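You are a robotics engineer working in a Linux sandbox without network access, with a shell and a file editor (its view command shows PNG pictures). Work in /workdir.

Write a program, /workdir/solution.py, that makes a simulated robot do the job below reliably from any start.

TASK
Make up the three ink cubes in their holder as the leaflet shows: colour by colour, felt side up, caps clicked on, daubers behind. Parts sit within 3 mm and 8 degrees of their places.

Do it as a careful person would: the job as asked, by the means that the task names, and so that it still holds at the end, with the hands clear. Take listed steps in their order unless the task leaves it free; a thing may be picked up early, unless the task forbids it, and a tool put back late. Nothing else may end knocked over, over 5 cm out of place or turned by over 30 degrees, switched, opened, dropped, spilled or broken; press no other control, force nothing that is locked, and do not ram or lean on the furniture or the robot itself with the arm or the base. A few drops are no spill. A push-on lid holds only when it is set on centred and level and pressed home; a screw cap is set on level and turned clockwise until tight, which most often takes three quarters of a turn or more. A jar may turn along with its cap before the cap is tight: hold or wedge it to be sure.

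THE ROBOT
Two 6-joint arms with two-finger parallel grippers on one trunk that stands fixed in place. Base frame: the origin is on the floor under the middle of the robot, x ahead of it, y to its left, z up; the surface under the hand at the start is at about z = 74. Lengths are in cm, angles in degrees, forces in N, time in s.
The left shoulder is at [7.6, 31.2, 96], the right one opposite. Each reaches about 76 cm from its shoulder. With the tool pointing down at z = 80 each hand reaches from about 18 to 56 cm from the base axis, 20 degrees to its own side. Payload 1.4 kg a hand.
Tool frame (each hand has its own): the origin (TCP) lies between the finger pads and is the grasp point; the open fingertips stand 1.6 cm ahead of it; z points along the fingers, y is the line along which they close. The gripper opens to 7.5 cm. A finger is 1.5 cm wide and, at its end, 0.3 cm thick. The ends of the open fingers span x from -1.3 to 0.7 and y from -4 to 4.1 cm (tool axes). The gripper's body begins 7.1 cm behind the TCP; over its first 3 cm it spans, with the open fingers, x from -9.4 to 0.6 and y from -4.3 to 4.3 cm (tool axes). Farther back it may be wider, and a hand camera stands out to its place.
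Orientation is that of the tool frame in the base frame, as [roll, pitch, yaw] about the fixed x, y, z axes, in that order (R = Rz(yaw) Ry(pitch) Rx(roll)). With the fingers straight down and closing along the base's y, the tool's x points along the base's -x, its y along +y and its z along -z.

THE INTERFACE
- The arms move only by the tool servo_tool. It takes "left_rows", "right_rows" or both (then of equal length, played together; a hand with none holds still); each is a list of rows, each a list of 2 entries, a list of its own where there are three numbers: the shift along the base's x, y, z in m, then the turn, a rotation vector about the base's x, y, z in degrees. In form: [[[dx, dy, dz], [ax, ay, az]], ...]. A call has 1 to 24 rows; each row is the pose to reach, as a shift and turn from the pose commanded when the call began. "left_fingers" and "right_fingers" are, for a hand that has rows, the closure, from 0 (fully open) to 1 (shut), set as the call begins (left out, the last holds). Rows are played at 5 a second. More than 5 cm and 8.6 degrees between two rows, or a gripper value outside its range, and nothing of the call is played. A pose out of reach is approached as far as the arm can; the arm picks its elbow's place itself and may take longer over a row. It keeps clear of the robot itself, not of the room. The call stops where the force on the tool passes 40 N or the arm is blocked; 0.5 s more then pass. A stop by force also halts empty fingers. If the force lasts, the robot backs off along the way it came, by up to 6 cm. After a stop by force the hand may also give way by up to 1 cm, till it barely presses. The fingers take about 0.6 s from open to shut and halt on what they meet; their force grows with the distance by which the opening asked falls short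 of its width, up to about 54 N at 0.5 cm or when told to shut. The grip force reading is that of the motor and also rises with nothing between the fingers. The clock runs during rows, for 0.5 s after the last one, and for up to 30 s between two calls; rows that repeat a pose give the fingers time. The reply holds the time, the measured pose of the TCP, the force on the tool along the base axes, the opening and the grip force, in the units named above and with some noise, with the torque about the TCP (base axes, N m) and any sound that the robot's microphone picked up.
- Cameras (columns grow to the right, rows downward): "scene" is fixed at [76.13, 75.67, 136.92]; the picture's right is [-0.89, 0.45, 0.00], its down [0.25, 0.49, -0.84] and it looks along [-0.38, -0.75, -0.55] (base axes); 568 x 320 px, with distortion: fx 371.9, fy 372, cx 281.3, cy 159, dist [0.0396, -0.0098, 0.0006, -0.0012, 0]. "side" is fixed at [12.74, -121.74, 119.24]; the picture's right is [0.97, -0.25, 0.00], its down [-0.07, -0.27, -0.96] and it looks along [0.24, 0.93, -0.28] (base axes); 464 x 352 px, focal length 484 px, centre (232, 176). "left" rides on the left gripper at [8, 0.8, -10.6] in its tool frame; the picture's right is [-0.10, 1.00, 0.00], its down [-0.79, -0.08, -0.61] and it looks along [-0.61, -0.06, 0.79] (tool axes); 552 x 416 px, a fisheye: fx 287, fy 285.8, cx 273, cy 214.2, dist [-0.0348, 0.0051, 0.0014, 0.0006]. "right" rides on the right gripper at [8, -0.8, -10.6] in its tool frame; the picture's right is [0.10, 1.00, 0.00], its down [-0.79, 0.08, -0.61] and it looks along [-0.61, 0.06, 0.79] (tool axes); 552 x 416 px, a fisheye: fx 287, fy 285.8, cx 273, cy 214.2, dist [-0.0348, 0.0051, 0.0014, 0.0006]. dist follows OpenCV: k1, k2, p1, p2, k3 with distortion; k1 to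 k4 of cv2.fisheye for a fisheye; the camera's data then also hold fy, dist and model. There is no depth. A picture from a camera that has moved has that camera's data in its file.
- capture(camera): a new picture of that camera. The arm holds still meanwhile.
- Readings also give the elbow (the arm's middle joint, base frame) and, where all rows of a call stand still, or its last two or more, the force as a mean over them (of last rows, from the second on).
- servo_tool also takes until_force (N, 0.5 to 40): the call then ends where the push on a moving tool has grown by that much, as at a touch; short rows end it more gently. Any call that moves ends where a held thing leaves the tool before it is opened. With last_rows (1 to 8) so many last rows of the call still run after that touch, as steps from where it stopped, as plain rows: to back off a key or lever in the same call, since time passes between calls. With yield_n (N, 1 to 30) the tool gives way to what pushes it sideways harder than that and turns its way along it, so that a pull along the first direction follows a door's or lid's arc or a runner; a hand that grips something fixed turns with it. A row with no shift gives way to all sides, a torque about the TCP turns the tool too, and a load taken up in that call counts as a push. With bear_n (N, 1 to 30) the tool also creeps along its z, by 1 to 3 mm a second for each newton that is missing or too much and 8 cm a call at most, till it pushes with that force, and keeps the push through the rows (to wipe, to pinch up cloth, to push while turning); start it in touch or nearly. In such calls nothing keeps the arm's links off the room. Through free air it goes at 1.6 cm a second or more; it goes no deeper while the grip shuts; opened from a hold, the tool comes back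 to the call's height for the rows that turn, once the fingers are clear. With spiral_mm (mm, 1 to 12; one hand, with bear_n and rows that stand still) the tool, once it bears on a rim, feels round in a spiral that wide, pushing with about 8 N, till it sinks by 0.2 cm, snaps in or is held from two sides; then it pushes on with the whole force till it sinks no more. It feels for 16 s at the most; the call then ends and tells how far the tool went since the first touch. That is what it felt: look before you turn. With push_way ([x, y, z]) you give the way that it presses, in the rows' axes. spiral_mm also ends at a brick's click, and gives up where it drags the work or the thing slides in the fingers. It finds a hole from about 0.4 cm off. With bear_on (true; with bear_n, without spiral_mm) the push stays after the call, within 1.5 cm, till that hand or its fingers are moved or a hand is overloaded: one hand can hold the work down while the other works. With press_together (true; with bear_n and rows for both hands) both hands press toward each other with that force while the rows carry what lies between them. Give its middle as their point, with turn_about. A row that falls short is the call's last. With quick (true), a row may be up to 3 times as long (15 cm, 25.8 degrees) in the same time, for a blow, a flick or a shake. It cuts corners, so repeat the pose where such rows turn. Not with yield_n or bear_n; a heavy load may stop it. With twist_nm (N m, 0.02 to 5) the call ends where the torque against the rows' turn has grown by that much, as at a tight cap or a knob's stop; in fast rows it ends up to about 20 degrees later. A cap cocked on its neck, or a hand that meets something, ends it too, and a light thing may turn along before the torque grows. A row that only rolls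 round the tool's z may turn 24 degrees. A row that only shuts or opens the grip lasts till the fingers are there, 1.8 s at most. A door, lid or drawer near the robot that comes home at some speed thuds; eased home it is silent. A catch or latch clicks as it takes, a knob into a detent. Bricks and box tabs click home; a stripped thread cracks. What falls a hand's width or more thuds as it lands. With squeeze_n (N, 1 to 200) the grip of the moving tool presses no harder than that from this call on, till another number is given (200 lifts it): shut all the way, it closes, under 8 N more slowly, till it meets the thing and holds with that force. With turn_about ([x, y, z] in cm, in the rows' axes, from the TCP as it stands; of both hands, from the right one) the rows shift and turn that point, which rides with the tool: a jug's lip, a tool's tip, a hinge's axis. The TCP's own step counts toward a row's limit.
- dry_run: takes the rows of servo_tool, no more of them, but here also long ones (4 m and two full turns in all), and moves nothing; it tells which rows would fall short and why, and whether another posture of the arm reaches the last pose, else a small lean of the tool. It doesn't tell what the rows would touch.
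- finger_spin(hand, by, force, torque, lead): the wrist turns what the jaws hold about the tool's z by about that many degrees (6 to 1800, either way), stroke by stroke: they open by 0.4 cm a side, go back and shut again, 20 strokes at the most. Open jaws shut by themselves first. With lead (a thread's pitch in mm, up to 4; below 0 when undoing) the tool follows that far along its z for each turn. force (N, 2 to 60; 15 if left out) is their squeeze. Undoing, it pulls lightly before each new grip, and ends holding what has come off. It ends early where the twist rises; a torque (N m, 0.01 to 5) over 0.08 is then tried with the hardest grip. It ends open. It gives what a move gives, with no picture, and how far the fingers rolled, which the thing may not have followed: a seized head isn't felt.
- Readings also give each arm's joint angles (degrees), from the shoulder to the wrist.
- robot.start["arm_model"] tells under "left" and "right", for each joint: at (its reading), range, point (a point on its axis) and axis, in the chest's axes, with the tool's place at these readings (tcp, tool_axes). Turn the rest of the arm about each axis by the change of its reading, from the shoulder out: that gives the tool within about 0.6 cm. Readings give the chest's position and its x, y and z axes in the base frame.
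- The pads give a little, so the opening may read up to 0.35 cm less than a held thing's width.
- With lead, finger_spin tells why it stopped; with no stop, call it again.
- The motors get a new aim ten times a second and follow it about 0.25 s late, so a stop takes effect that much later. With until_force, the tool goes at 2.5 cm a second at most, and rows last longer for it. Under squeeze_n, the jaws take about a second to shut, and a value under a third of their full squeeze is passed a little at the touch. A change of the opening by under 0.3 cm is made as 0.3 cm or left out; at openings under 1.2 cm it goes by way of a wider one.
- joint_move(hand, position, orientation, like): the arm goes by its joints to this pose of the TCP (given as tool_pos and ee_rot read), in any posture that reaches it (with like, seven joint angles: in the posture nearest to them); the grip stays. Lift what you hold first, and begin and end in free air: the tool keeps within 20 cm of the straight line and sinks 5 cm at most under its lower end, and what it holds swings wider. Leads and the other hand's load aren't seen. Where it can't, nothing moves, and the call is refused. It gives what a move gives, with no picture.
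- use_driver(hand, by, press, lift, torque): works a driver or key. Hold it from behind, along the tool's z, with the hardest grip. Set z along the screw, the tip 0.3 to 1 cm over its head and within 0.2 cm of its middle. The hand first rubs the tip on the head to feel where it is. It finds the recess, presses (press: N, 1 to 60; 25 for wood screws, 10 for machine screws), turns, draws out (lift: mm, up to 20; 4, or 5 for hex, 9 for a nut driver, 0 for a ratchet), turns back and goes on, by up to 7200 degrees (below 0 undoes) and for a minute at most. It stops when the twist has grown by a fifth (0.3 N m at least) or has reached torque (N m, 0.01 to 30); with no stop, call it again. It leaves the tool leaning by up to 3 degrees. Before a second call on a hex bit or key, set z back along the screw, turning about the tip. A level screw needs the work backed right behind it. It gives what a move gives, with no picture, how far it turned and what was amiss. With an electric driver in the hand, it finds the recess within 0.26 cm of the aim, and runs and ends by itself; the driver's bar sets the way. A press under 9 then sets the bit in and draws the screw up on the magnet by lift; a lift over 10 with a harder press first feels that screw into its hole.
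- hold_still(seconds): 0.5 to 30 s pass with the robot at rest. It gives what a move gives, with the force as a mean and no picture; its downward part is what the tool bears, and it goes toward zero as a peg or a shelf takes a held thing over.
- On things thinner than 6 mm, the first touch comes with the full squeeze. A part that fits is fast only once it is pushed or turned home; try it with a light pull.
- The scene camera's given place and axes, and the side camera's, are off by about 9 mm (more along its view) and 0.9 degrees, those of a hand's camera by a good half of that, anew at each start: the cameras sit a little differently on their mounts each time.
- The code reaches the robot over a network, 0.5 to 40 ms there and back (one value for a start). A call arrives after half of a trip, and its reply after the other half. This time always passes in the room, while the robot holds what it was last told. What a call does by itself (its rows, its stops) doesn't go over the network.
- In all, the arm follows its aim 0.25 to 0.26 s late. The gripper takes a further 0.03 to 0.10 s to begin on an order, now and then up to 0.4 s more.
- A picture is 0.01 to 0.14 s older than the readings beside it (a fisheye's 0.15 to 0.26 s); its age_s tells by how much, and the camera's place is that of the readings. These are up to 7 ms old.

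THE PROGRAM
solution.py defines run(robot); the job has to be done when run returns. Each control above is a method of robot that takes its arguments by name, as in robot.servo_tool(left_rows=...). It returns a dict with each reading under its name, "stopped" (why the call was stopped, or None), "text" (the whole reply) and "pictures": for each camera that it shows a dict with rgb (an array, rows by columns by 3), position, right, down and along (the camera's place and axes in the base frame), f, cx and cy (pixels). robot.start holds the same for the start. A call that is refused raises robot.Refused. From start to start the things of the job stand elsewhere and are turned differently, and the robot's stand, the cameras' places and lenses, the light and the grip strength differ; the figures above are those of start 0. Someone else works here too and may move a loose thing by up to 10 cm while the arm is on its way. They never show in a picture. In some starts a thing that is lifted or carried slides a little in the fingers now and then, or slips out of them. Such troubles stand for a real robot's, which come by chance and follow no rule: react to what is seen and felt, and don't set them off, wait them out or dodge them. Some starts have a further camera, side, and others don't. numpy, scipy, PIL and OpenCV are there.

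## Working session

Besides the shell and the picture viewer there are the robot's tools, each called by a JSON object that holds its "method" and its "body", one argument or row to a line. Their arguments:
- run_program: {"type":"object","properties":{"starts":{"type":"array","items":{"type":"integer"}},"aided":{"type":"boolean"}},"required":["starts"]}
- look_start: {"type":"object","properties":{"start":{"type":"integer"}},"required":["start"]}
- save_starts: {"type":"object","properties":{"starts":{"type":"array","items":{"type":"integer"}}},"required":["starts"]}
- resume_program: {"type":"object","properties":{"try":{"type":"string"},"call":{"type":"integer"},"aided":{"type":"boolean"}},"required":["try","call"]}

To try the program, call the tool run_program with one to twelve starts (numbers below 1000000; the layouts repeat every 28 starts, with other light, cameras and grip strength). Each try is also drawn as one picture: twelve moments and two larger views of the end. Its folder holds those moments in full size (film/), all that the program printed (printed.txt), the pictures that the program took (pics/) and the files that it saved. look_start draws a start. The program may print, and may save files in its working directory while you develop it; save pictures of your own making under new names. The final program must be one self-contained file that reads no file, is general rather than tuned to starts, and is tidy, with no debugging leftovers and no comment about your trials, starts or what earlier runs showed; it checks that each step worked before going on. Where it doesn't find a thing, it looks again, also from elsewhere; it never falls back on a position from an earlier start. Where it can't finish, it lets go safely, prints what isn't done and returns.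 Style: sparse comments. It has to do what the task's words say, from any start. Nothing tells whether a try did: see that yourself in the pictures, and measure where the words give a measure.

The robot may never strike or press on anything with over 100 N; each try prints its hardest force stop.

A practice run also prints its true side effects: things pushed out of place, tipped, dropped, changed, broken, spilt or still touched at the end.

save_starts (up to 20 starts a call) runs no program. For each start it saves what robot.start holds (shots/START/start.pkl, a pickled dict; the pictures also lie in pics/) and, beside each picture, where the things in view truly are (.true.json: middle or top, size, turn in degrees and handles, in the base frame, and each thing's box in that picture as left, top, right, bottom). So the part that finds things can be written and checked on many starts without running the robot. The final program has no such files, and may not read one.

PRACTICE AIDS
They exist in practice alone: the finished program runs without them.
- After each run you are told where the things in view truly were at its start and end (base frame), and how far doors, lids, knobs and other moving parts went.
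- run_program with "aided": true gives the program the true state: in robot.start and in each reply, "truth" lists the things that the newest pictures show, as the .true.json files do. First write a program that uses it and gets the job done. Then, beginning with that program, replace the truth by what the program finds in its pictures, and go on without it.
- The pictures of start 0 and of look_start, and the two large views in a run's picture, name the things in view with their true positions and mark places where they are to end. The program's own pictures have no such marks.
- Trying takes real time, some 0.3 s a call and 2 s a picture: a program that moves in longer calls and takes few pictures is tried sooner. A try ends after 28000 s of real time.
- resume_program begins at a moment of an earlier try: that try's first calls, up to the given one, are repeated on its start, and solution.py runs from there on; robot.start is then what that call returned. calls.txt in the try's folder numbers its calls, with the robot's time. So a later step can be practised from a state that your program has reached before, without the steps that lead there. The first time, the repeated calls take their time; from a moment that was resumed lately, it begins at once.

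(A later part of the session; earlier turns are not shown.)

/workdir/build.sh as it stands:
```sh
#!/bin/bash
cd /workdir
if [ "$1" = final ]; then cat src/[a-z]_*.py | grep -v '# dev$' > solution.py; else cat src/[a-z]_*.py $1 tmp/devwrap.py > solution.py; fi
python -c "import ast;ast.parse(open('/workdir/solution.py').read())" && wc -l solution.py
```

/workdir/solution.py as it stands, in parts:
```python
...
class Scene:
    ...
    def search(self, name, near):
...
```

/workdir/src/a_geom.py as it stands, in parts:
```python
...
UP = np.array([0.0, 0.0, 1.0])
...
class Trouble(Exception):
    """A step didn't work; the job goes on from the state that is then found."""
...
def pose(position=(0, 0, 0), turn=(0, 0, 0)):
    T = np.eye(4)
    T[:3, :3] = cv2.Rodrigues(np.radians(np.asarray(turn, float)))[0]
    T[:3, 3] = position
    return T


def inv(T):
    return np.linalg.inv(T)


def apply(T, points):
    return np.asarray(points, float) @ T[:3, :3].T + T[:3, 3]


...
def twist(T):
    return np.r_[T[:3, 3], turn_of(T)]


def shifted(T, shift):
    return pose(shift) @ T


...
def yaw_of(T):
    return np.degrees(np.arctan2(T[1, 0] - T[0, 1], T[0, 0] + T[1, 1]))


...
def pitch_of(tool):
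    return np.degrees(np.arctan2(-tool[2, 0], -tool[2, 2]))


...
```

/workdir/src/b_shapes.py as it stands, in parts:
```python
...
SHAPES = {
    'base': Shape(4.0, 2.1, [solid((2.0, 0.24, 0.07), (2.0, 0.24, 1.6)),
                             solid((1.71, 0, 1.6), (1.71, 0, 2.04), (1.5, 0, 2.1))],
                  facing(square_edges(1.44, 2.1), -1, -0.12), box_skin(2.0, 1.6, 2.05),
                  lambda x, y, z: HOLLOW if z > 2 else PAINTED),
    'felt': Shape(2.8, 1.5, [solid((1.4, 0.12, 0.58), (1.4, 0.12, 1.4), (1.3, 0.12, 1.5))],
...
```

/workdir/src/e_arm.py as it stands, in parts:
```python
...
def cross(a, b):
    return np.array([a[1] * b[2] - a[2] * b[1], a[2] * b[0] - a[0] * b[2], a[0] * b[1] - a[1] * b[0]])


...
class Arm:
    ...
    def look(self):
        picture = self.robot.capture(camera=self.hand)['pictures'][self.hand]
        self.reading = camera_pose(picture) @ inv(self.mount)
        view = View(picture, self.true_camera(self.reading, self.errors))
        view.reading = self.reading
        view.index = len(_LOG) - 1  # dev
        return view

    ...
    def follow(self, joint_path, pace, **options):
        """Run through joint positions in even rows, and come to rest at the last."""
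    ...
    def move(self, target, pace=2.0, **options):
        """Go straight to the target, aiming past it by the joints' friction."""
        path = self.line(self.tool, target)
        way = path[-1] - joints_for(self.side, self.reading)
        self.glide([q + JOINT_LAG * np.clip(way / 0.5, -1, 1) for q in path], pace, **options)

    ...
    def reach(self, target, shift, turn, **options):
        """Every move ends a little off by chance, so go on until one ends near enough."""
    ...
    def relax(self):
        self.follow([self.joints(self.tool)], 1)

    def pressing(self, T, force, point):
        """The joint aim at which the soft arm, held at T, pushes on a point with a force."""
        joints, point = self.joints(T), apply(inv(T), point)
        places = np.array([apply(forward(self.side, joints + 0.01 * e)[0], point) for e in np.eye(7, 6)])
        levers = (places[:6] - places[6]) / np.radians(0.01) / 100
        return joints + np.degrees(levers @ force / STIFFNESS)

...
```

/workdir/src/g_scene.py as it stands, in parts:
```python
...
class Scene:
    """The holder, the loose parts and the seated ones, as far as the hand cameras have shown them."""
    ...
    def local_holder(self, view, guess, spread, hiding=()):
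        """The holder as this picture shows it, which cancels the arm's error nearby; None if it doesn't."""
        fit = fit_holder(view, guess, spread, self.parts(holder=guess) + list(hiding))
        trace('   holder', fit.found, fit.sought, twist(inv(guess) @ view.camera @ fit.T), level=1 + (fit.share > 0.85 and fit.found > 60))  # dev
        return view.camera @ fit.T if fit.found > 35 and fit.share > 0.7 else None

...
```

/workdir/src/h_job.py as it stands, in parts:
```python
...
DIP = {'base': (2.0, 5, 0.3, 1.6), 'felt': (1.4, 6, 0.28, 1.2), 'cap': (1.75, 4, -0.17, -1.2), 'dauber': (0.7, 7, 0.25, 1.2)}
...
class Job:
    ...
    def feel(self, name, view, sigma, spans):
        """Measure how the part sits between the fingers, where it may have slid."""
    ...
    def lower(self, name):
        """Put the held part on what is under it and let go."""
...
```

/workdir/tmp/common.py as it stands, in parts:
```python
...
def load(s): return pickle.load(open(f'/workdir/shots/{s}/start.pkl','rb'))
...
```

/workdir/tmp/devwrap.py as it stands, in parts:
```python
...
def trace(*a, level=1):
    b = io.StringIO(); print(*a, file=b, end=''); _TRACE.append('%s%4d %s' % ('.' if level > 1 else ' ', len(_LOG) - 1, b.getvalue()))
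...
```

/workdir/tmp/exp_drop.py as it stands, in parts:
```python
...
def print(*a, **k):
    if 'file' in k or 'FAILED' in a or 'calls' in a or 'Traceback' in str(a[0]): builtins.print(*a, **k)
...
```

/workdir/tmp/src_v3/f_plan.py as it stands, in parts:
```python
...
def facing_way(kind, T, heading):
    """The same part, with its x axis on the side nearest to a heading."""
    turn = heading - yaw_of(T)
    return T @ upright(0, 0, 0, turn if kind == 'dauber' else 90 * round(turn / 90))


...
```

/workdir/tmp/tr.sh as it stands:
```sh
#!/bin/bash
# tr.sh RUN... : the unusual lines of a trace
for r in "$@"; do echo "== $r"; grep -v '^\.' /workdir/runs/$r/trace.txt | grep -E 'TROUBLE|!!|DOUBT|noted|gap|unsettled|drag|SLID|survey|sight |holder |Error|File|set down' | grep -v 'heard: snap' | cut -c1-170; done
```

View /workdir/runs/035_start62/film.png

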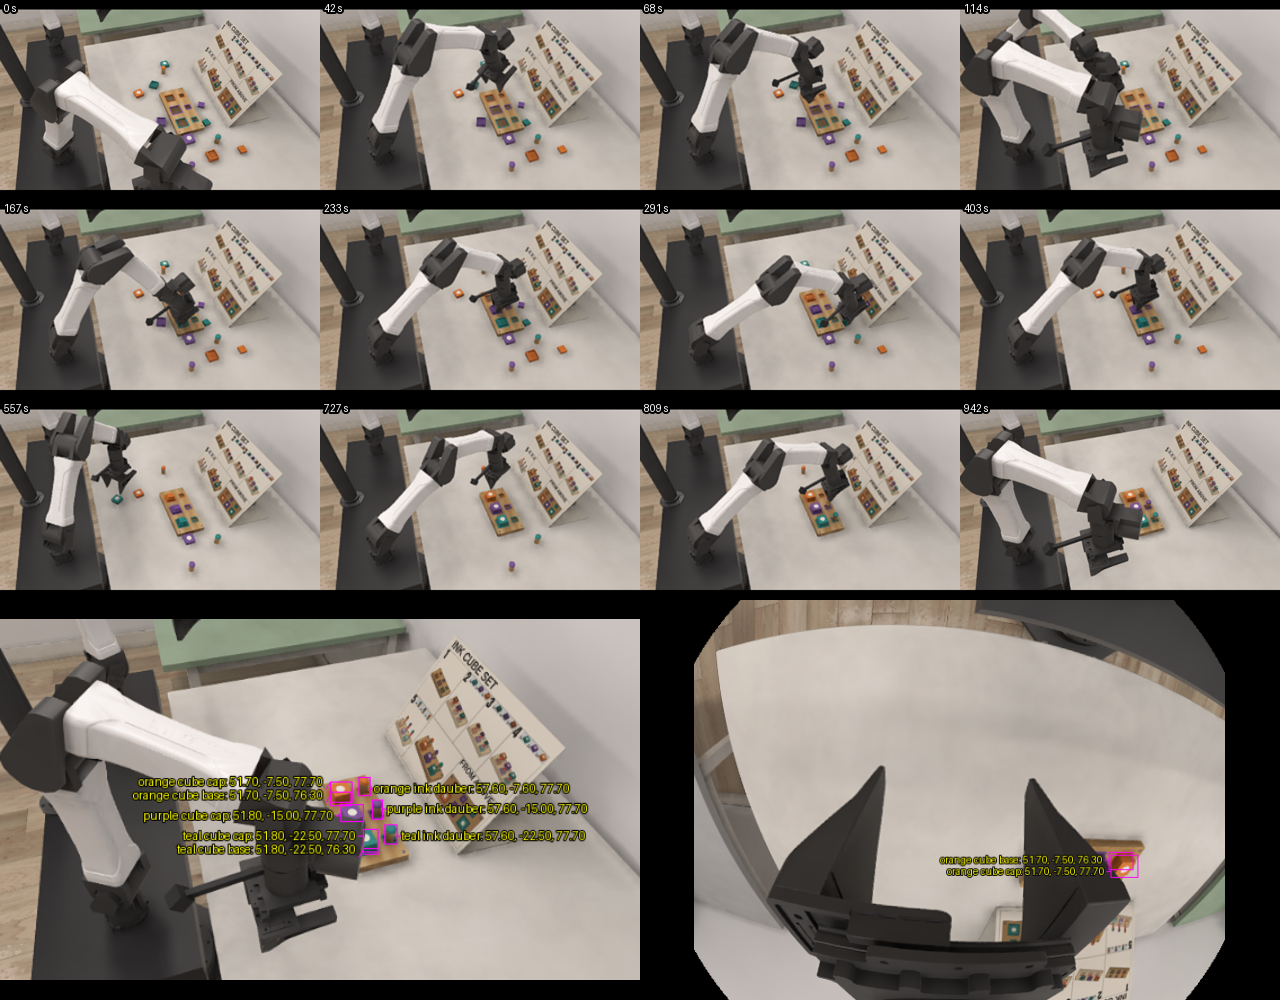

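```bash
cd /workdir; cat > tmp/crops.py <<'EOF'
import sys,json,glob,os,cv2,numpy as np
run,spot,lo,hi,out=sys.argv[1],np.array(eval(sys.argv[2])),int(sys.argv[3]),int(sys.argv[4]),sys.argv[5]
tiles=[]
for f in sorted(glob.glob(f'/workdir/runs/{run}/pics/*.json')):
    n=int(os.path.basename(f)[:3]); d=json.load(open(f))
    if not lo<=n<=hi or d.get('model')!='fisheye': continue
    p=np.array([d['right'],d['down'],d['along']])@(spot-d['position']); r=np.hypot(*p[:2]); a=np.arctan2(r,p[2])
    px=p[:2]/r*a*(1+d['dist'][0]*a*a)*d['f']+(d['cx'],d['cy']); dist=np.linalg.norm(p)
    if dist>36 or not(20<px[0]<530 and 10<px[1]<330): continue
    im=cv2.imread(f[:-5]+'.png'); h=int(287*5.5/dist)
    t=cv2.resize(cv2.getRectSubPix(im,(2*h,2*h),tuple(px)),(230,230),interpolation=cv2.INTER_CUBIC)
    cv2.putText(t,os.path.basename(f)[:-5],(3,14),0,0.5,(0,0,255),1); tiles.append(t)
tiles=tiles[:30]; tiles+=[0*tiles[0]]*(-len(tiles)%6)
cv2.imwrite(out,np.vstack([np.hstack(tiles[i:i+6]) for i in range(0,len(tiles),6)])); print(len(tiles))
EOF
ls runs/035_start62/pics | grep png | tr '\n' ' ' | sed 's/.png//g; s/_right/r/g; s/_left/l/g'; echo; ls runs/035_start68/pics | grep png | tail -1
```

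```text
000l 000r 000_scene 000_side 004l 006l 009l 011l 014l 016l 020r 023r 025r 028r 030r 033r 037r 040r 042r 046r 051r 058l 062l 067l 071l 073l 081r 086r 088r 093r 099r 107r 112r 115r 119r 123r 128r 132r 134r 138r 143r 149r 153r 158r 160r 164r 169r 175r 180r 184r 186r 191r 195r 201r 204r 210r 215r 218r 220r 225r 230r 242r 244r 251r 255r 261r 266r 269r 271r 279r 284r 296r 298r 302r 307r 316r 320r 327l 329l 333l 339l 355r 357r 361r 365r 372r 377r 379r 389r 392r 394r 399r 403r 416r 421r 423r 438r 441r 443r 453r 457r 468r 472r 475r 488r 490r 492r 496r 500r 508r 512r 514r 516r 526r 531r 538r 542r 547l 549l 553l 558l 571r 573r 580r 585r 592r 596r 599r 601r 603r 
588_left.png
```

```bash
cd /workdir; python tmp/crops.py 035_start62 "(51.8,-22.5,77.3)" 180 445 tmp/a.png; python tmp/crops.py 035_start68 "(46.8,-12.5,77.3)" 190 440 tmp/b.png
```

```text
30
30
```

View /workdir/tmp/a.png

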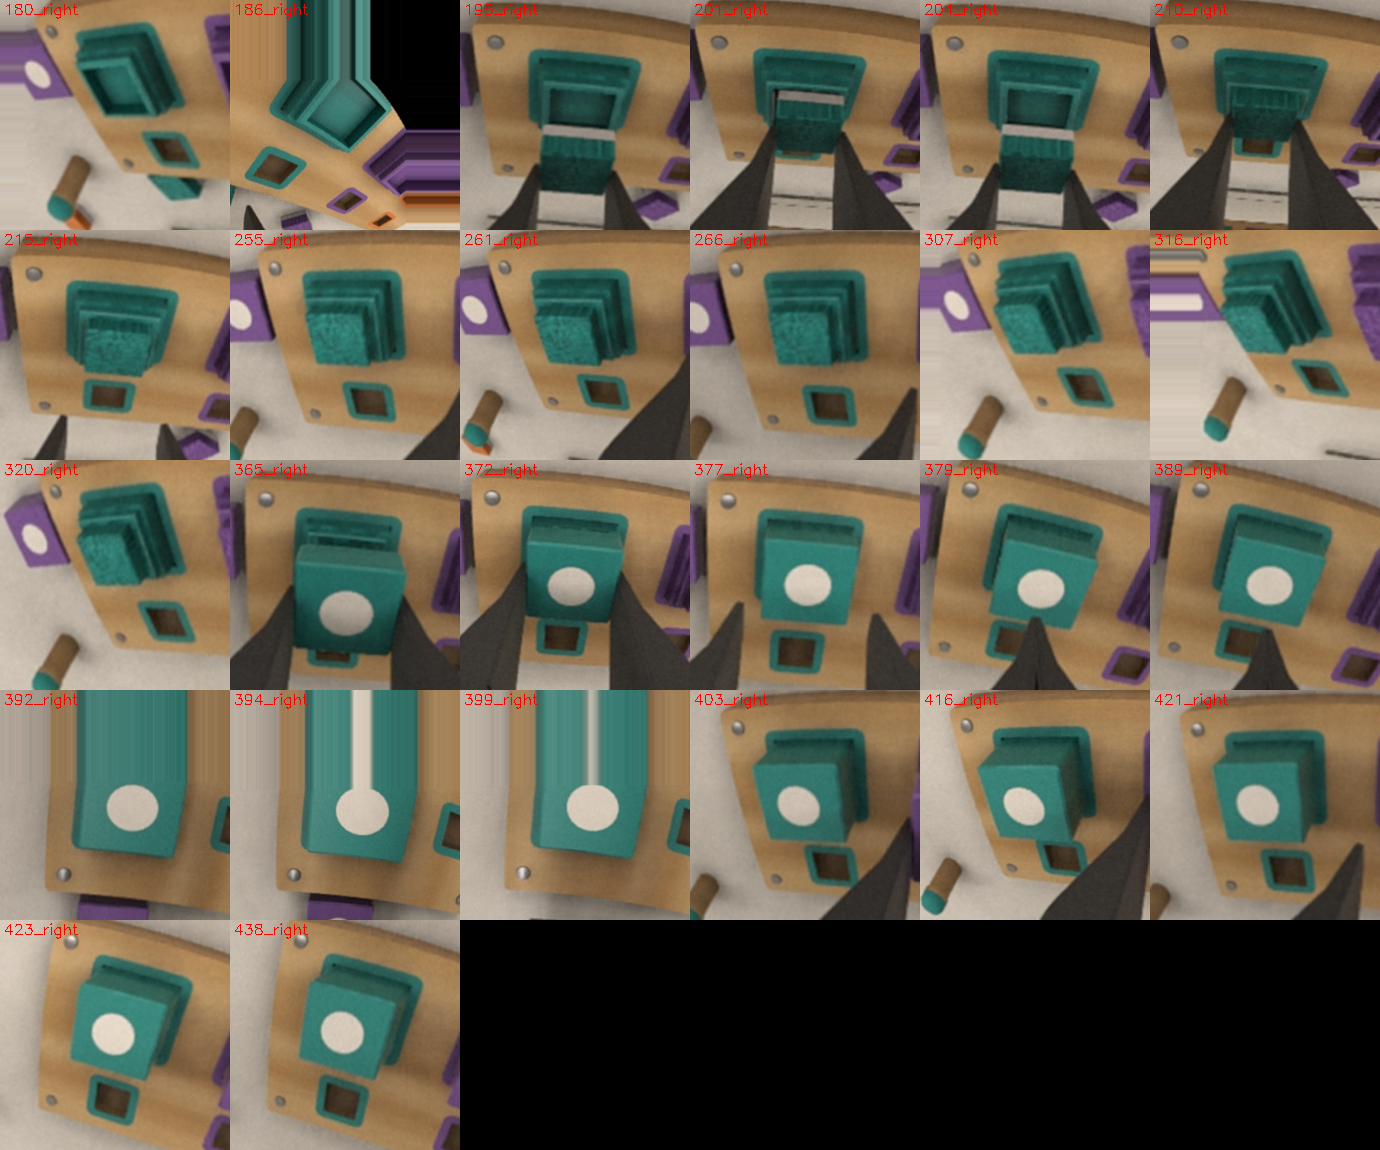

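View /workdir/tmp/b.png

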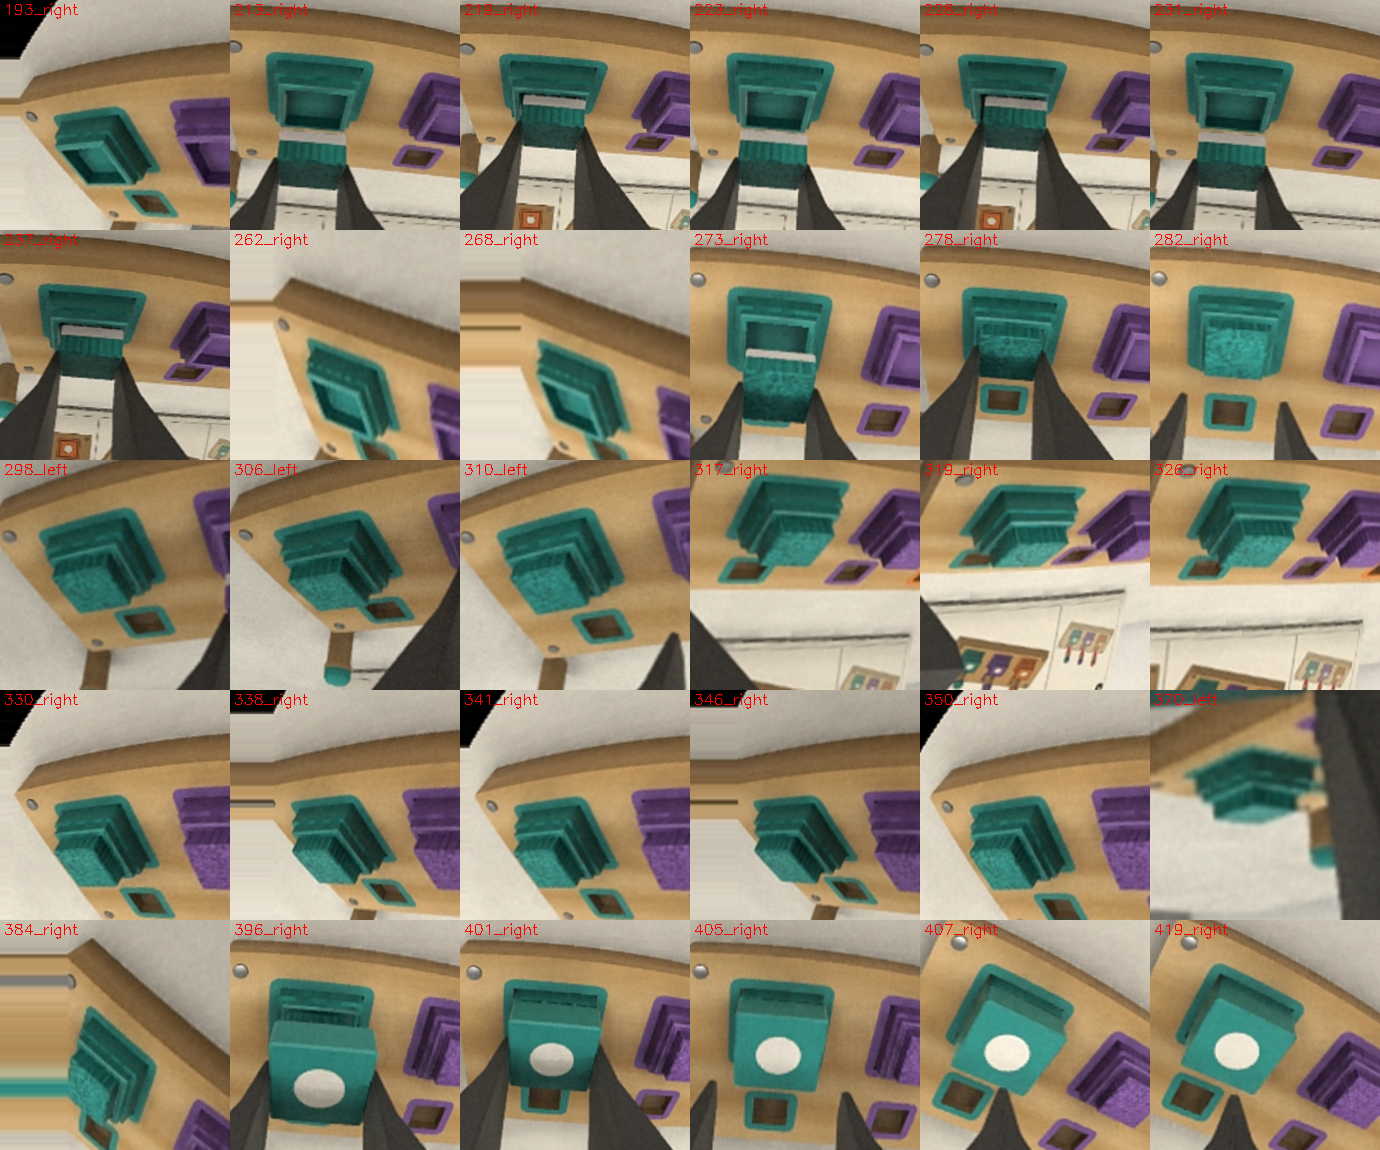

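```bash
cd /workdir; cp solution.py tmp/final_v1.py; rm -rf tmp/src_v4; cp -r src tmp/src_v4; cat > tmp/sunk.py <<'EOF'
import sys,glob,re,collections,numpy as np
S={'base':0.45,'felt':0.45,'cap':0.33,'dauber':0.4}; n=collections.Counter(); bad=collections.Counter()
for pat in sys.argv[1:]:
  for f in sorted(glob.glob(f'/workdir/runs/{pat}*/trace.txt')):
    pushes=[]
    for l in open(f):
        m=re.match(r'.\s*\d+ (teal|purple|orange) (\w+)$',l)
        if m: name=m.groups()
        if ' pick ' in l: pitch=re.search(r'pitch (-?\d+)',l)[1]
        if '  seat ' in l: seat=l[8:].strip()
        if ' push ' in l: pushes.append(l[11:].strip())
        if ' sunk ' in l:
            v=np.array(re.search(r'\[(.*)\]',l)[1].split(),float); n[name[1]]+=1
            if v[2]>S[name[1]] or np.hypot(*v[3:5])>3.5:
                bad[name[1]]+=1; print(f.split('/')[-2],*name,'pitch',pitch,seat,v)
                for p in pushes[-3:]: print('      ',p)
print(n,bad)
EOF
python tmp/sunk.py 031 032 033 034
```

```text
031_start24 orange felt pitch 30 seat right heading 90 margin 11 tip 0.83 [ 0.12 -0.23  0.81 -0.08 -0.49 -0.08]
       push [-0.04 -0.14  0.78 -5.69 -5.58 -0.24] corner [-0.02 -0.14 -0.20]
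       push [-0.06  0.08  0.73 -5.89 -5.71  0.08] corner [-0.05  0.07 -0.25]
       push [ 0.03 -0.05  0.52 -0.02 -0.19 -0.02] corner [ 0.03 -0.05 -0.19]
031_start24 orange felt pitch 30 seat right heading 90 margin 11 tip 0.83 [ 0.37 -0.27  0.8  -0.38 -0.8  -0.05]
       push [ 0.20 -0.19  0.83 -5.87 -5.76 -0.19] corner [ 0.22 -0.20 -0.15]
       push [ 0.12 -0.04  0.83 -5.92 -6.08 -0.08] corner [ 0.13 -0.05 -0.17]
       push [ 0.12 -0.04  0.59 -0.04 -0.44 -0.04] corner [ 0.12 -0.04 -0.13]
031_start24 orange felt pitch 30 seat right heading 90 margin 11 tip 0.83 [ 0.19  0.03  0.8   0.35 -0.48 -0.05]
       push [ 0.27 -0.15  0.81 -5.71 -5.72 -0.10] corner [ 0.29 -0.16 -0.17]
       push [ 0.14  0.20  0.77 -5.74 -6.06  0.20] corner [ 0.15  0.18 -0.21]
       push [ 0.03  0.13  0.60  0.63 -0.22 -0.03] corner [ 0.03  0.14 -0.09]
031_start4 teal felt pitch 5 seat right heading -0 margin 33 tip 0.93 [-0.06  0.2   0.78  0.54  0.4   0.06]
       push [ 0.05  0.22  0.84  5.63 -5.70 -0.03] corner [ 0.06  0.24 -0.14]
       push [-0.16 -0.06  0.79  5.82 -5.91 -0.08] corner [-0.14 -0.05 -0.20]
       push [-0.08  0.20  0.70  0.57  0.17  0.10] corner [-0.08  0.19 -0.01]
031_start4 purple felt pitch 30 seat right heading -0 margin 56 tip 0.73 [-0.05  0.21  0.79  0.49  0.05  0.14]
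       push [ 0.00  0.22  0.81  5.85 -5.63  0.27] corner [ 0.02  0.23 -0.17]
       push [-0.07  0.04  0.78  5.91 -5.75  0.13] corner [-0.06  0.05 -0.21]
       push [-0.12  0.18  0.67  0.46  0.27  0.21] corner [-0.11  0.17 -0.04]
032_start16 purple felt pitch 30 seat right heading -0 margin 62 tip 0.85 [-0.11  0.17  0.78  0.53  0.16  0.08]
       push [-0.07  0.25  0.75  5.96 -5.38  0.12] corner [-0.06  0.26 -0.23]
       push [-0.10  0.06  0.70  6.27 -5.89 -0.02] corner [-0.08  0.07 -0.30]
       push [-0.11  0.15  0.61  0.66  0.36  0.06] corner [-0.11  0.15 -0.10]
032_start16 purple felt pitch 30 seat right heading -0 margin 62 tip 0.85 [-0.02  0.2   0.77  0.33 -0.08  0.03]
       push [-0.10  0.30  0.71  5.88 -5.48  0.20] corner [-0.08  0.31 -0.27]
       push [-0.10  0.10  0.66  6.28 -5.78  0.10] corner [-0.08  0.11 -0.34]
       push [-0.09  0.19  0.60  0.50  0.15  0.09] corner [-0.08  0.19 -0.10]
032_start16 purple felt pitch 30 seat right heading -0 margin 62 tip 0.85 [-0.    0.18  0.76  0.82 -0.26 -0.01]
       push [-0.04  0.26  0.70  5.91 -5.40  0.25] corner [-0.02  0.27 -0.28]
       push [-0.19  0.06  0.64  6.14 -5.51  0.02] corner [-0.17  0.08 -0.34]
       push [-0.12  0.31  0.59  0.89  0.06  0.24] corner [-0.12  0.30 -0.13]
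033_start40 purple base pitch 10 seat right heading -0 margin 27 tip 0.86 [ 0.25  0.4   1.32  1.13 -0.28 -0.05]
       push [ 0.36  0.32  1.36  5.11 -5.29 -0.03] corner [0.38 0.34 0.25]
       push [ 0.21  0.06  1.32  5.32 -5.49 -0.28] corner [0.22 0.08 0.19]
       push [ 0.20  0.33  1.24  0.97 -0.22  0.00] corner [0.20 0.33 0.45]
033_start40 purple base pitch 10 seat right heading -0 margin 27 tip 0.86 [ 0.81  0.42  1.27  1.6  -1.35 -0.16]
       push [ 0.48  0.39  1.55  5.16 -5.23 -0.08] corner [0.49 0.41 0.44]
       push [ 0.42  0.20  1.48  5.56 -5.72 -0.42] corner [0.42 0.23 0.34]
       push [ 0.64  0.37  1.23  1.35 -1.04 -0.16] corner [0.63 0.37 0.40]
033_start40 purple base pitch 10 seat right heading -0 margin 27 tip 0.86 [ 0.4   0.26  1.18  0.5  -0.79 -0.01]
       push [ 0.40  0.23  1.22  5.07 -5.07 -0.11] corner [0.41 0.25 0.12]
       push [ 0.31  0.00  1.18  5.37 -5.56 -0.37] corner [0.32 0.03 0.05]
       push [ 0.36  0.17  1.17  0.42 -0.58 -0.07] corner [0.36 0.17 0.39]
033_start41 orange felt pitch 20 seat right heading -0 margin 57 tip 0.96 [-0.13  0.16  0.81  0.67  0.47  0.26]
       push [-0.00  0.17  0.77  5.72 -5.34  0.01] corner [ 0.01  0.18 -0.20]
       push [-0.06  0.04  0.72  5.97 -5.75  0.06] corner [-0.05  0.06 -0.27]
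       push [-0.13  0.18  0.67  0.63  0.54  0.23] corner [-0.12  0.17 -0.03]
033_start44 purple felt pitch 30 seat right heading -0 margin 62 tip 1.11 [ 0.11  0.16  0.73  0.85 -0.33  0.  ]
       push [-0.03  0.30  0.72  5.78 -5.42  0.20] corner [-0.01  0.31 -0.25]
       push [-0.12  0.10  0.68  6.01 -5.73 -0.01] corner [-0.11  0.11 -0.30]
       push [ 0.07  0.16  0.58  0.93 -0.13  0.01] corner [ 0.07  0.16 -0.14]
033_start44 purple felt pitch 30 seat right heading -0 margin 62 tip 1.11 [ 0.12  0.19  0.79  0.23 -0.7  -0.06]
       push [-0.10  0.29  0.67  5.80 -5.39  0.08] corner [-0.09  0.30 -0.31]
       push [-0.11  0.10  0.62  5.95 -5.70 -0.08] corner [-0.09  0.12 -0.36]
       push [ 0.08  0.19  0.59  0.38 -0.35  0.12] corner [ 0.08  0.19 -0.13]
033_start48 purple base pitch 25 seat left heading -0 margin 28 tip 0.92 [-0.01 -0.2   0.76 -0.66  0.36  0.05]
       push [-0.04 -0.11  0.85 -4.63 -4.51  0.13] corner [-0.03 -0.12 -0.22]
       push [-0.10  0.03  0.82 -4.99 -5.01  0.02] corner [-0.08  0.01 -0.27]
       push [-0.17 -0.19  0.67 -0.64  0.42 -0.02] corner [-0.17 -0.19 -0.09]
033_start48 orange dauber pitch 25 seat left heading -15 margin 24 tip 2.49 [ 0.05 -0.29  0.7  -0.77 -0.06  0.02]
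       push [-0.03 -0.27  0.87 -4.78 -8.11 -0.06] corner [-0.02 -0.28  0.00]
       push [-0.09 -0.01  0.84 -4.94 -8.32  0.13] corner [-0.08 -0.02 -0.03]
       push [-0.12 -0.26  0.70 -0.73  0.05  0.05] corner [-0.12 -0.26 -0.01]
033_start49 orange felt pitch 30 seat left heading -0 margin 57 tip 0.86 [ 0.32  0.04  0.8  -0.07 -0.32 -0.11]
       push [ 0.13 -0.13  0.83 -5.98 -5.77 -0.04] corner [ 0.14 -0.15 -0.15]
       push [ 0.09  0.02  0.80 -5.86 -6.06 -0.09] corner [ 0.11  0.01 -0.19]
       push [ 0.04 -0.06  0.69  0.16 -0.21 -0.21] corner [ 0.05 -0.05 -0.01]
034_start51 teal felt pitch 15 seat right heading -0 margin 52 tip 0.82 [-0.11  0.2   0.78  1.    0.18  0.34]
       push [ 0.13  0.23  0.85  5.83 -5.78 -0.05] corner [ 0.14  0.25 -0.13]
       push [-0.12 -0.07  0.81  5.74 -5.59 -0.09] corner [-0.10 -0.06 -0.17]
       push [-0.14  0.16  0.74  0.81  0.27  0.25] corner [-0.13  0.16  0.03]
034_start54 orange felt pitch 20 seat right heading -0 margin 27 tip 0.88 [-0.12  0.22  0.82  0.49  0.21  0.06]
       push [-0.10  0.23  0.80  5.81 -5.59 -0.03] corner [-0.09  0.25 -0.18]
       push [-0.12  0.08  0.76  6.14 -6.02 -0.06] corner [-0.10  0.10 -0.24]
       push [-0.11  0.16  0.71  0.49  0.27  0.05] corner [-0.10  0.16  0.00]
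034_start55 teal felt pitch 0 seat right heading -0 margin 30 tip 0.90 [-0.08  0.2   0.77  1.03  0.08 -0.12]
       push [ 0.15  0.28  0.82  5.94 -5.88  0.21] corner [ 0.17  0.29 -0.17]
       push [-0.11 -0.06  0.79  5.74 -5.89  0.00] corner [-0.09 -0.05 -0.19]
       push [-0.08  0.17  0.69  0.79  0.06  0.05] corner [-0.08  0.17 -0.02]
034_start55 teal felt pitch 0 seat right heading -0 margin 30 tip 0.90 [-0.08  0.17  0.77  0.98  0.1   0.15]
       push [ 0.14  0.22  0.75  5.82 -5.88  0.01] corner [ 0.15  0.23 -0.23]
       push [-0.10 -0.10  0.73  5.52 -5.79 -0.11] corner [-0.08 -0.09 -0.24]
       push [-0.05  0.15  0.62  0.78  0.06  0.25] corner [-0.05  0.15 -0.10]
034_start57 teal felt pitch 30 seat right heading -0 margin 58 tip 1.09 [ 0.1   0.24  0.75  0.78 -0.23  0.2 ]
       push [ 0.05  0.30  0.76  5.91 -5.66  0.13] corner [ 0.07  0.31 -0.22]
       push [-0.02  0.12  0.68  5.99 -5.97 -0.01] corner [-0.01  0.13 -0.31]
       push [ 0.12  0.24  0.57  0.54 -0.25  0.25] corner [ 0.12  0.24 -0.15]
034_start57 orange felt pitch 30 seat right heading -0 margin 19 tip 0.87 [-0.1   0.18  0.8   0.48  0.37  0.21]
       push [-0.04  0.30  0.80  5.92 -5.75  0.18] corner [-0.02  0.31 -0.18]
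       push [-0.01 -0.02  0.79  5.99 -6.07  0.03] corner [ 0.00 -0.01 -0.20]
       push [-0.17  0.13  0.69  0.34  0.34  0.27] corner [-0.17  0.13 -0.01]
034_start57 orange felt pitch 30 seat right heading -0 margin 19 tip 0.87 [ 0.08  0.32  0.78  0.43  0.23 -0.01]
       push [ 0.14  0.41  0.78  5.67 -5.58  0.10] corner [ 0.15  0.42 -0.19]
       push [-0.00  0.16  0.81  6.01 -6.29  0.12] corner [ 0.01  0.17 -0.19]
       push [ 0.01  0.21  0.73  0.57 -0.07  0.05] corner [0.01 0.21 0.02]
034_start58 purple felt pitch 10 seat right heading -0 margin 33 tip 0.81 [-0.06  0.28  0.78  0.63  0.15  0.  ]
       push [ 0.11  0.26  0.80  5.79 -5.97  0.03] corner [ 0.13  0.28 -0.19]
       push [ 0.04  0.08  0.77  5.97 -6.18 -0.12] corner [ 0.05  0.10 -0.23]
       push [-0.07  0.27  0.73  0.54  0.18 -0.04] corner [-0.07  0.27  0.02]
034_start58 orange felt pitch 20 seat right heading -0 margin 28 tip 0.87 [-0.14  0.25  0.82  0.67  0.32  0.26]
       push [-0.00  0.24  0.81  5.71 -5.60  0.07] corner [ 0.01  0.25 -0.17]
       push [-0.07  0.08  0.79  5.97 -5.92 -0.00] corner [-0.06  0.09 -0.20]
       push [-0.11  0.17  0.69  0.49  0.28  0.18] corner [-0.11  0.16 -0.01]
Counter({'felt': 108, 'base': 91, 'cap': 87, 'dauber': 78}) Counter({'felt': 21, 'base': 4, 'dauber': 1})
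```

```bash
cd /workdir; cat > tmp/exp_felt.py <<'EOF'


VARIANTS = {'A': None, 'B': (8, 1.2, 0.5), 'C': (8, 1.2, 1.0), 'D': (8, 2.0, 1.0), 'E': (2, 2.0, 1.0)}
_insert = Job.insert


def insert_variant(self, name, seat, depth, v):
    if VARIANTS[v] is None:
        return _insert(self, name, seat, depth)
    count, pull, keep = VARIANTS[v]
    arm, (half, tilt, inset, _) = self.arm, DIP[name.kind]
    square = inv(seat) @ self.scene.holder
    way = square[:3, :3] @ np.r_[np.sign(apply(inv(self.scene.holder), arm.foot)[:2]), 0]

    def tool_at(inset, level, tilt):
        part = pose(way * (half - inset) + level * UP, tilt * cross(UP, way)) @ pose(-way * half)
        return seat @ part @ inv(self.held)

    def push(*steps):
        path = [arm.pressing(tool_at(*place), seat[:3, :3] @ (way * side - UP * down), apply(seat, place[1] * UP))
                for *place, side, down in steps]
        if not arm.follow(path, 0.5):
            raise Trouble(arm.reply['stopped'] or 'its seat is out of reach')
        trace('      push', twist(inv(seat) @ arm.tool @ self.held), 'corner', apply(inv(seat) @ arm.tool @ self.held, way * half) - way * half - (0, 0, depth), level=2)

    arm.reach(tool_at(inset, depth + 0.3, tilt), 0.12, 0.6)
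    push((inset, depth - 0.2, tilt, 0, 1.2))
    a, b, c = np.array([(0, depth - 0.3, tilt, pull, 1.5), (0, max(depth - 0.55, 0), tilt / 2, pull, 2.5), (0, 0, 0, pull * keep, 3)])
    push(a)
    push(*np.linspace(a, b, count // 2 + 1)[1:], *np.linspace(b, c, count // 2 + 1)[1:], (0, 0, 0, 0, 4))


def insert_exp(self, name, seat, depth):
    arm, scene, shape = self.arm, self.scene, SHAPES[name.kind]
    if name.kind != 'felt':
        return _insert(self, name, seat, depth)
    holder, heading = seat @ inv(facing_way(name.kind, scene.seat(name), yaw_of(seat))) @ scene.holder, yaw_of(seat)
    res = []
    for v in list(VARIANTS) * 2:
        insert_variant(self, name, seat, depth, v)
        off = twist(inv(seat) @ arm.tool @ self.held)
        view = arm.look()
        found = scene.local_holder(view, holder, 0.3, [(arm.tool @ self.held, shape.box)])
        off = twist(inv(facing_way(name.kind, scene.seat(name, found), heading)) @ arm.tool @ self.held)
        trace('   VAR', v, *name, 'pitch %.0f' % pitch_of(arm.tool), off)
        res.append(v.lower() if off[2] > 0.45 else v)
        arm.relax()
        arm.move(shifted(seat, (depth + 2.2) * UP) @ inv(self.held))
        view = arm.look()
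        self.feel(name, view, (0.05, 0.05, 0.05, 0.3, 0.3, 0.3), (1.5,) * 3)
        holder = scene.local_holder(view, holder, 0.6, [(arm.tool @ self.held, shape.box)])
        seat = facing_way(name.kind, scene.seat(name, holder), heading)
    print(*name, arm.hand, 'pitch %.0f' % pitch_of(arm.tool), ''.join(res))
    insert_variant(self, name, seat, depth, 'C')


Job.insert = insert_exp
ORDER = ORDER[:6]
Scene.inspect = lambda self: None
EOF
./build.sh tmp/exp_felt.py
```

```text
1901 solution.py
```

{"method": "run_program", "body": {
  "starts": [57,58,62,68,49],
  "aided": true
}}

```text
start 57: the program ran to its end; ended at 1032 s after 594 calls; force stops 0; side effects: none; picture: runs/036_start57/film.png
truly, at the start (base frame, cm): orange cube base middle [41.8, -20.1, 75.0], turned -89.0 degrees; orange felt insert middle [35.5, -29.7, 74.7], turned -42.0 degrees; orange ink dauber middle [44.5, 11.5, 76.4], turned -102.0 degrees; purple cube base middle [41.1, -5.8, 75.0], turned -51.0 degrees; purple felt insert middle [77.8, 29.7, 74.7], turned 9.0 degrees; purple ink dauber middle [53.1, -32.8, 76.4], turned -166.0 degrees; teal cube base middle [41.3, 2.7, 75.0], turned -30.0 degrees; teal felt insert middle [61.9, -15.7, 74.7], turned -62.0 degrees; teal ink dauber middle [58.7, -26.6, 76.4], turned 17.0 degrees; orange cube cap middle [47.0, 24.3, 74.8], turned 18.0 degrees; purple cube cap middle [42.5, -13.1, 74.8], turned -101.0 degrees; teal cube cap middle [54.6, 24.7, 74.8], turned 88.0 degrees
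truly, at the end (base frame, cm): orange cube base middle [51.8, 2.4, 76.4], turned -90.0 degrees; orange felt insert middle [51.7, 2.4, 77.4], turned 0.0 degrees; orange ink dauber middle [44.5, 11.5, 76.4], turned -102.0 degrees; purple cube base middle [51.7, -5.1, 76.4], turned -90.0 degrees; purple felt insert middle [51.7, -5.1, 77.4], turned -90.0 degrees; purple ink dauber middle [53.1, -32.8, 76.4], turned -166.0 degrees; teal cube base middle [51.8, -12.6, 76.4], turned -90.0 degrees; teal felt insert middle [51.8, -12.6, 77.4], turned -90.0 degrees; teal ink dauber middle [58.7, -26.6, 76.4], turned 17.0 degrees; orange cube cap middle [47.0, 24.3, 74.8], turned 18.0 degrees; purple cube cap middle [42.5, -13.1, 74.8], turned -101.0 degrees; teal cube cap middle [54.6, 24.7, 74.8], turned 88.0 degrees
teal felt right pitch 31 aBcDEAbCDE
purple felt right pitch 25 ABcDEAbCDE
orange felt right pitch 30 aBCDEAbCDE
calls 595 pics 142 cpu 34

start 58: the program ran to its end; ended at 1232 s after 769 calls; force stops 0; side effects: none; picture: runs/036_start58/film.png
truly, at the start (base frame, cm): orange cube base middle [25.6, -12.3, 75.0], turned 101.0 degrees; orange felt insert middle [47.4, -43.8, 74.7], turned -120.0 degrees; orange ink dauber middle [60.6, 10.1, 76.4], turned -79.0 degrees; purple cube base middle [54.4, 11.9, 75.0], turned 31.0 degrees; purple felt insert middle [60.5, -1.7, 74.7], turned 106.0 degrees; purple ink dauber middle [58.5, -25.6, 76.4], turned 132.0 degrees; teal cube base middle [29.7, -0.6, 75.0], turned 53.0 degrees; teal felt insert middle [49.0, -25.2, 74.7], turned -71.0 degrees; teal ink dauber middle [57.2, -8.9, 76.4], turned 8.0 degrees; orange cube cap middle [37.2, 8.0, 74.8], turned 117.0 degrees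; purple cube cap middle [36.3, -19.3, 74.8], turned 90.0 degrees; teal cube cap middle [58.9, 20.5, 74.8], turned -69.0 degrees
truly, at the end (base frame, cm): orange cube base middle [46.8, 2.5, 76.4], turned -180.0 degrees; orange felt insert middle [46.7, 2.5, 77.4], turned -90.0 degrees; orange ink dauber middle [60.6, 10.1, 76.4], turned -79.0 degrees; purple cube base middle [46.8, -5.0, 76.4], turned 90.0 degrees; purple felt insert middle [46.7, -5.0, 77.4], turned 90.0 degrees; purple ink dauber middle [58.5, -25.6, 76.4], turned 132.0 degrees; teal cube base middle [46.8, -12.6, 76.4], turned 0.0 degrees; teal felt insert middle [46.7, -12.6, 77.4], turned -90.0 degrees; teal ink dauber middle [57.2, -8.9, 76.4], turned 8.0 degrees; orange cube cap middle [37.2, 8.0, 74.8], turned 117.0 degrees; purple cube cap middle [36.3, -19.3, 74.8], turned 90.0 degrees; teal cube cap middle [58.9, 20.5, 74.8], turned -69.0 degrees
teal felt right pitch 4 aBCDEABCDE
teal felt right pitch 4 ABCDEaBCDE
purple felt right pitch 10 aBcDEabCDE
purple felt right pitch 2 AbcdEabcDE
orange felt right pitch 20 aBcDEaBcDE
calls 770 pics 170 cpu 33

start 62: the program ran to its end; ended at 883 s after 546 calls; force stops 0; side effects: none; picture: runs/036_start62/film.png
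truly, at the start (base frame, cm): orange cube base middle [57.2, -40.0, 75.0], turned 91.0 degrees; orange felt insert middle [69.7, -41.1, 74.7], turned 180.0 degrees; orange ink dauber middle [55.2, 12.1, 76.4], turned -80.0 degrees; purple cube base middle [43.7, -18.7, 75.0], turned 69.0 degrees; purple felt insert middle [64.3, -14.9, 74.7], turned -123.0 degrees; purple ink dauber middle [47.6, -42.4, 76.4], turned -98.0 degrees; teal cube base middle [47.6, 4.3, 75.0], turned -127.0 degrees; teal felt insert middle [62.1, -24.8, 74.7], turned -166.0 degrees; teal ink dauber middle [62.1, -34.6, 76.4], turned -67.0 degrees; orange cube cap middle [38.9, 1.0, 74.8], turned -77.0 degrees; purple cube cap middle [51.8, -30.2, 74.8], turned -89.0 degrees; teal cube cap middle [58.0, 18.2, 74.8], turned -88.0 degrees
truly, at the end (base frame, cm): orange cube base middle [51.8, -7.6, 76.4], turned 90.0 degrees; orange felt insert middle [51.7, -7.6, 77.4], turned 180.0 degrees; orange ink dauber middle [55.2, 12.1, 76.4], turned -80.0 degrees; purple cube base middle [51.8, -15.1, 76.4], turned 90.0 degrees; purple felt insert middle [51.7, -15.1, 77.4], turned 180.0 degrees; purple ink dauber middle [47.6, -42.4, 76.4], turned -98.0 degrees; teal cube base middle [51.7, -22.6, 76.4], turned 180.0 degrees; teal felt insert middle [51.7, -22.6, 77.4], turned 180.0 degrees; teal ink dauber middle [62.1, -34.6, 76.4], turned -67.0 degrees; orange cube cap middle [38.9, 1.0, 74.8], turned -77.0 degrees; purple cube cap middle [51.8, -30.2, 74.8], turned -89.0 degrees; teal cube cap middle [58.0, 18.2, 74.8], turned -88.0 degrees
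purple base: it is not where it was
teal felt right pitch 25 ABCDEaBcDE
purple felt right pitch 9 ABCDEABCDE
orange felt right pitch 15 ABCDEABCDE
calls 547 pics 131 cpu 33

start 68: the program ran to its end; ended at 1355 s after 850 calls; force stops 0; side effects: none; picture: runs/036_start68/film.png
truly, at the start (base frame, cm): orange cube base middle [59.3, -39.1, 75.0], turned 21.0 degrees; orange felt insert middle [43.2, -24.2, 74.7], turned 81.0 degrees; orange ink dauber middle [53.9, 24.2, 76.4], turned -76.0 degrees; purple cube base middle [40.2, -8.9, 75.0], turned 147.0 degrees; purple felt insert middle [48.7, 26.8, 74.7], turned -141.0 degrees; purple ink dauber middle [36.0, -32.0, 76.4], turned -74.0 degrees; teal cube base middle [55.4, 12.9, 75.0], turned 24.0 degrees; teal felt insert middle [60.0, -11.3, 74.7], turned 88.0 degrees; teal ink dauber middle [58.5, -19.1, 76.4], turned -51.0 degrees; orange cube cap middle [39.1, 26.2, 74.8], turned -117.0 degrees; purple cube cap middle [33.0, -18.8, 74.8], turned -118.0 degrees; teal cube cap middle [63.2, 19.8, 74.8], turned -84.0 degrees
truly, at the end (base frame, cm): orange cube base middle [46.8, 2.4, 76.4], turned 0.0 degrees; orange felt insert middle [46.7, 2.4, 77.4], turned 90.0 degrees; orange ink dauber middle [53.9, 24.2, 76.4], turned -76.0 degrees; purple cube base middle [46.8, -5.0, 76.4], turned 180.0 degrees; purple felt insert middle [46.7, -5.0, 77.4], turned -90.0 degrees; purple ink dauber middle [36.0, -32.0, 76.4], turned -74.0 degrees; teal cube base middle [46.8, -12.6, 76.4], turned -90.0 degrees; teal felt insert middle [46.7, -12.6, 77.4], turned 90.0 degrees; teal ink dauber middle [58.5, -19.1, 76.4], turned -51.0 degrees; orange cube cap middle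 [39.1, 26.2, 74.8], turned -117.0 degrees; purple cube cap middle [33.0, -18.8, 74.8], turned -118.0 degrees; teal cube cap middle [63.2, 19.8, 74.8], turned -84.0 degrees
teal felt right pitch 30 ABcDEABCDE
teal felt right pitch 29 aBCDEABCDE
teal felt right pitch 29 aBcDEAbCDE
teal felt: it does not go in
teal felt right pitch 5 ABCDEABCDE
purple felt left pitch 25 ABCDEABCDE
orange felt right pitch 25 aBCdEABcDE
calls 851 pics 192 cpu 33

start 49: the program ran to its end; ended at 1351 s after 800 calls; force stops 0; side effects: none; picture: runs/036_start49/film.png
truly, at the start (base frame, cm): orange cube base middle [76.4, -28.7, 75.0], turned 116.0 degrees; orange felt insert middle [24.1, -22.4, 74.7], turned 150.0 degrees; orange ink dauber middle [52.9, 10.4, 76.4], turned -101.0 degrees; purple cube base middle [39.2, 0.7, 75.0], turned 75.0 degrees; purple felt insert middle [39.5, 19.0, 74.7], turned 18.0 degrees; purple ink dauber middle [41.9, -36.1, 76.4], turned -128.0 degrees; teal cube base middle [61.4, 29.0, 75.0], turned -172.0 degrees; teal felt insert middle [59.4, 1.7, 74.7], turned -167.0 degrees; teal ink dauber middle [65.2, -17.0, 76.4], turned -116.0 degrees; orange cube cap middle [33.5, 16.9, 74.8], turned 61.0 degrees; purple cube cap middle [42.6, -25.0, 74.8], turned -100.0 degrees; teal cube cap middle [58.5, 11.0, 74.8], turned -30.0 degrees
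truly, at the end (base frame, cm): orange cube base middle [46.8, 2.5, 76.4], turned 0.0 degrees; orange felt insert middle [46.8, 2.5, 77.4], turned -90.0 degrees; orange ink dauber middle [52.9, 10.4, 76.4], turned -101.0 degrees; purple cube base middle [46.8, -5.0, 76.4], turned 90.0 degrees; purple felt insert middle [46.7, -4.9, 77.4], turned 0.0 degrees; purple ink dauber middle [41.9, -36.1, 76.4], turned -128.0 degrees; teal cube base middle [46.8, -12.6, 76.4], turned -90.0 degrees; teal felt insert middle [46.7, -12.6, 77.4], turned 180.0 degrees; teal ink dauber middle [65.2, -17.0, 76.4], turned -116.0 degrees; orange cube cap middle [33.5, 16.9, 74.8], turned 61.0 degrees; purple cube cap middle [42.6, -25.0, 74.8], turned -100.0 degrees; teal cube cap middle [58.5, 11.0, 74.8], turned -30.0 degrees
teal base: it is not where it was
teal felt right pitch 5 ABCDEABCDE
purple felt left pitch 24 ABCDEABCDE
orange felt left pitch 28 aBcDEABCDE
orange felt left pitch 28 ABCDEABCDE
orange felt left pitch 28 ABCDEaBCDE
calls 801 pics 192 cpu 43
```

```bash
cd /workdir; cat > tmp/var.py <<'EOF'
import sys,glob,re,collections,numpy as np
R=collections.defaultdict(list)
for f in sorted(glob.glob(f'/workdir/runs/{sys.argv[1]}*/trace.txt')):
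    for l in open(f):
        m=re.search(r'VAR (\w) \w+ (\w+) .*\[(.*)\]',l)
        if m: R[m[2],m[1]].append(np.array(m[3].split(),float))
for v,r in sorted(R.items()):
    r=np.array(r); ok=r[:,2]<0.45; print(v,len(r),'missed',(~ok).sum(),'mean of ok',r[ok].mean(0).round(2),'sd',r[ok].std(0).round(2), 'max z', r[ok,2].max())
EOF
python tmp/var.py 036; tmp/tr.sh 036_start57 036_start58 036_start62 036_start68 036_start49 | grep -E '==|SLID|!!|TROUBLE'
```

```text
('felt', 'A') 44 missed 15 mean of ok [-0.11 -0.03  0.1   0.17  0.32 -0.03] sd [0.04 0.07 0.03 0.21 0.18 0.15] max z 0.17
('felt', 'B') 44 missed 7 mean of ok [-0.12 -0.03  0.1   0.08  0.32  0.01] sd [0.03 0.07 0.03 0.16 0.16 0.13] max z 0.17
('felt', 'C') 44 missed 12 mean of ok [-0.13 -0.03  0.1   0.1   0.37  0.03] sd [0.03 0.08 0.03 0.13 0.13 0.11] max z 0.16
('felt', 'D') 44 missed 2 mean of ok [-0.13 -0.04  0.1   0.04  0.37  0.04] sd [0.04 0.08 0.03 0.18 0.16 0.13] max z 0.16
('felt', 'E') 44 missed 0 mean of ok [-0.13 -0.04  0.11  0.05  0.4   0.03] sd [0.05 0.08 0.05 0.17 0.16 0.11] max z 0.38
== 036_start57
== 036_start58
  536    held 25 32 [-0.00  0.00  0.02 -0.02 -0.08  0.02] | slid 29 32 [ 0.01 -0.01  0.05 -0.12 -1.50  0.04] SLID w 2.7
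  545    held 24 34 [-0.00 -0.00  0.01 -0.02 -0.07  0.01] | slid 28 34 [-0.00  0.00  0.35  0.01 -9.68 -0.06] SLID w 2.7
  558    held 27 34 [-0.01 -0.00  0.03  0.01 -0.11 -0.03] | slid 31 32 [-0.13  0.03 -0.35  0.05 12.62 -0.15] SLID w 2.7
  598    held 21 33 [-0.00 -0.00  0.01 -0.01 -0.06  0.02] | slid 26 33 [ 0.10 -0.00 -0.00 -0.07 -2.86 -0.02] SLID w 2.7
  607    held 19 32 [ 0.01  0.00 -0.03 -0.01  0.14  0.00] | slid 25 33 [ 0.09  0.00  0.10  0.15 -6.01 -0.02] SLID w 2.7
  616    held 20 33 [ 0.00  0.01 -0.00 -0.00  0.00 -0.00] | slid 29 33 [-0.04  0.04 -0.25 -0.01  7.59 -0.00] SLID w 2.7
== 036_start62
   89   TROUBLE it is not where it was
  137    held 61 74 [ 0.01 -0.00 -0.01 -0.02  0.09 -0.03] | slid 67 72 [-0.10 -0.02  0.07 -0.50  1.38 -0.63] SLID w 3.92
== 036_start68
   99    held 28 67 [-0.02 -0.04 -0.04  0.12 -0.03 -0.05] | slid 61 65 [-0.03 -0.01 -0.31 -0.20  0.76 -0.14] SLID w 3.89
  478   TROUBLE it does not go in
== 036_start49
   90   TROUBLE it is not where it was
```

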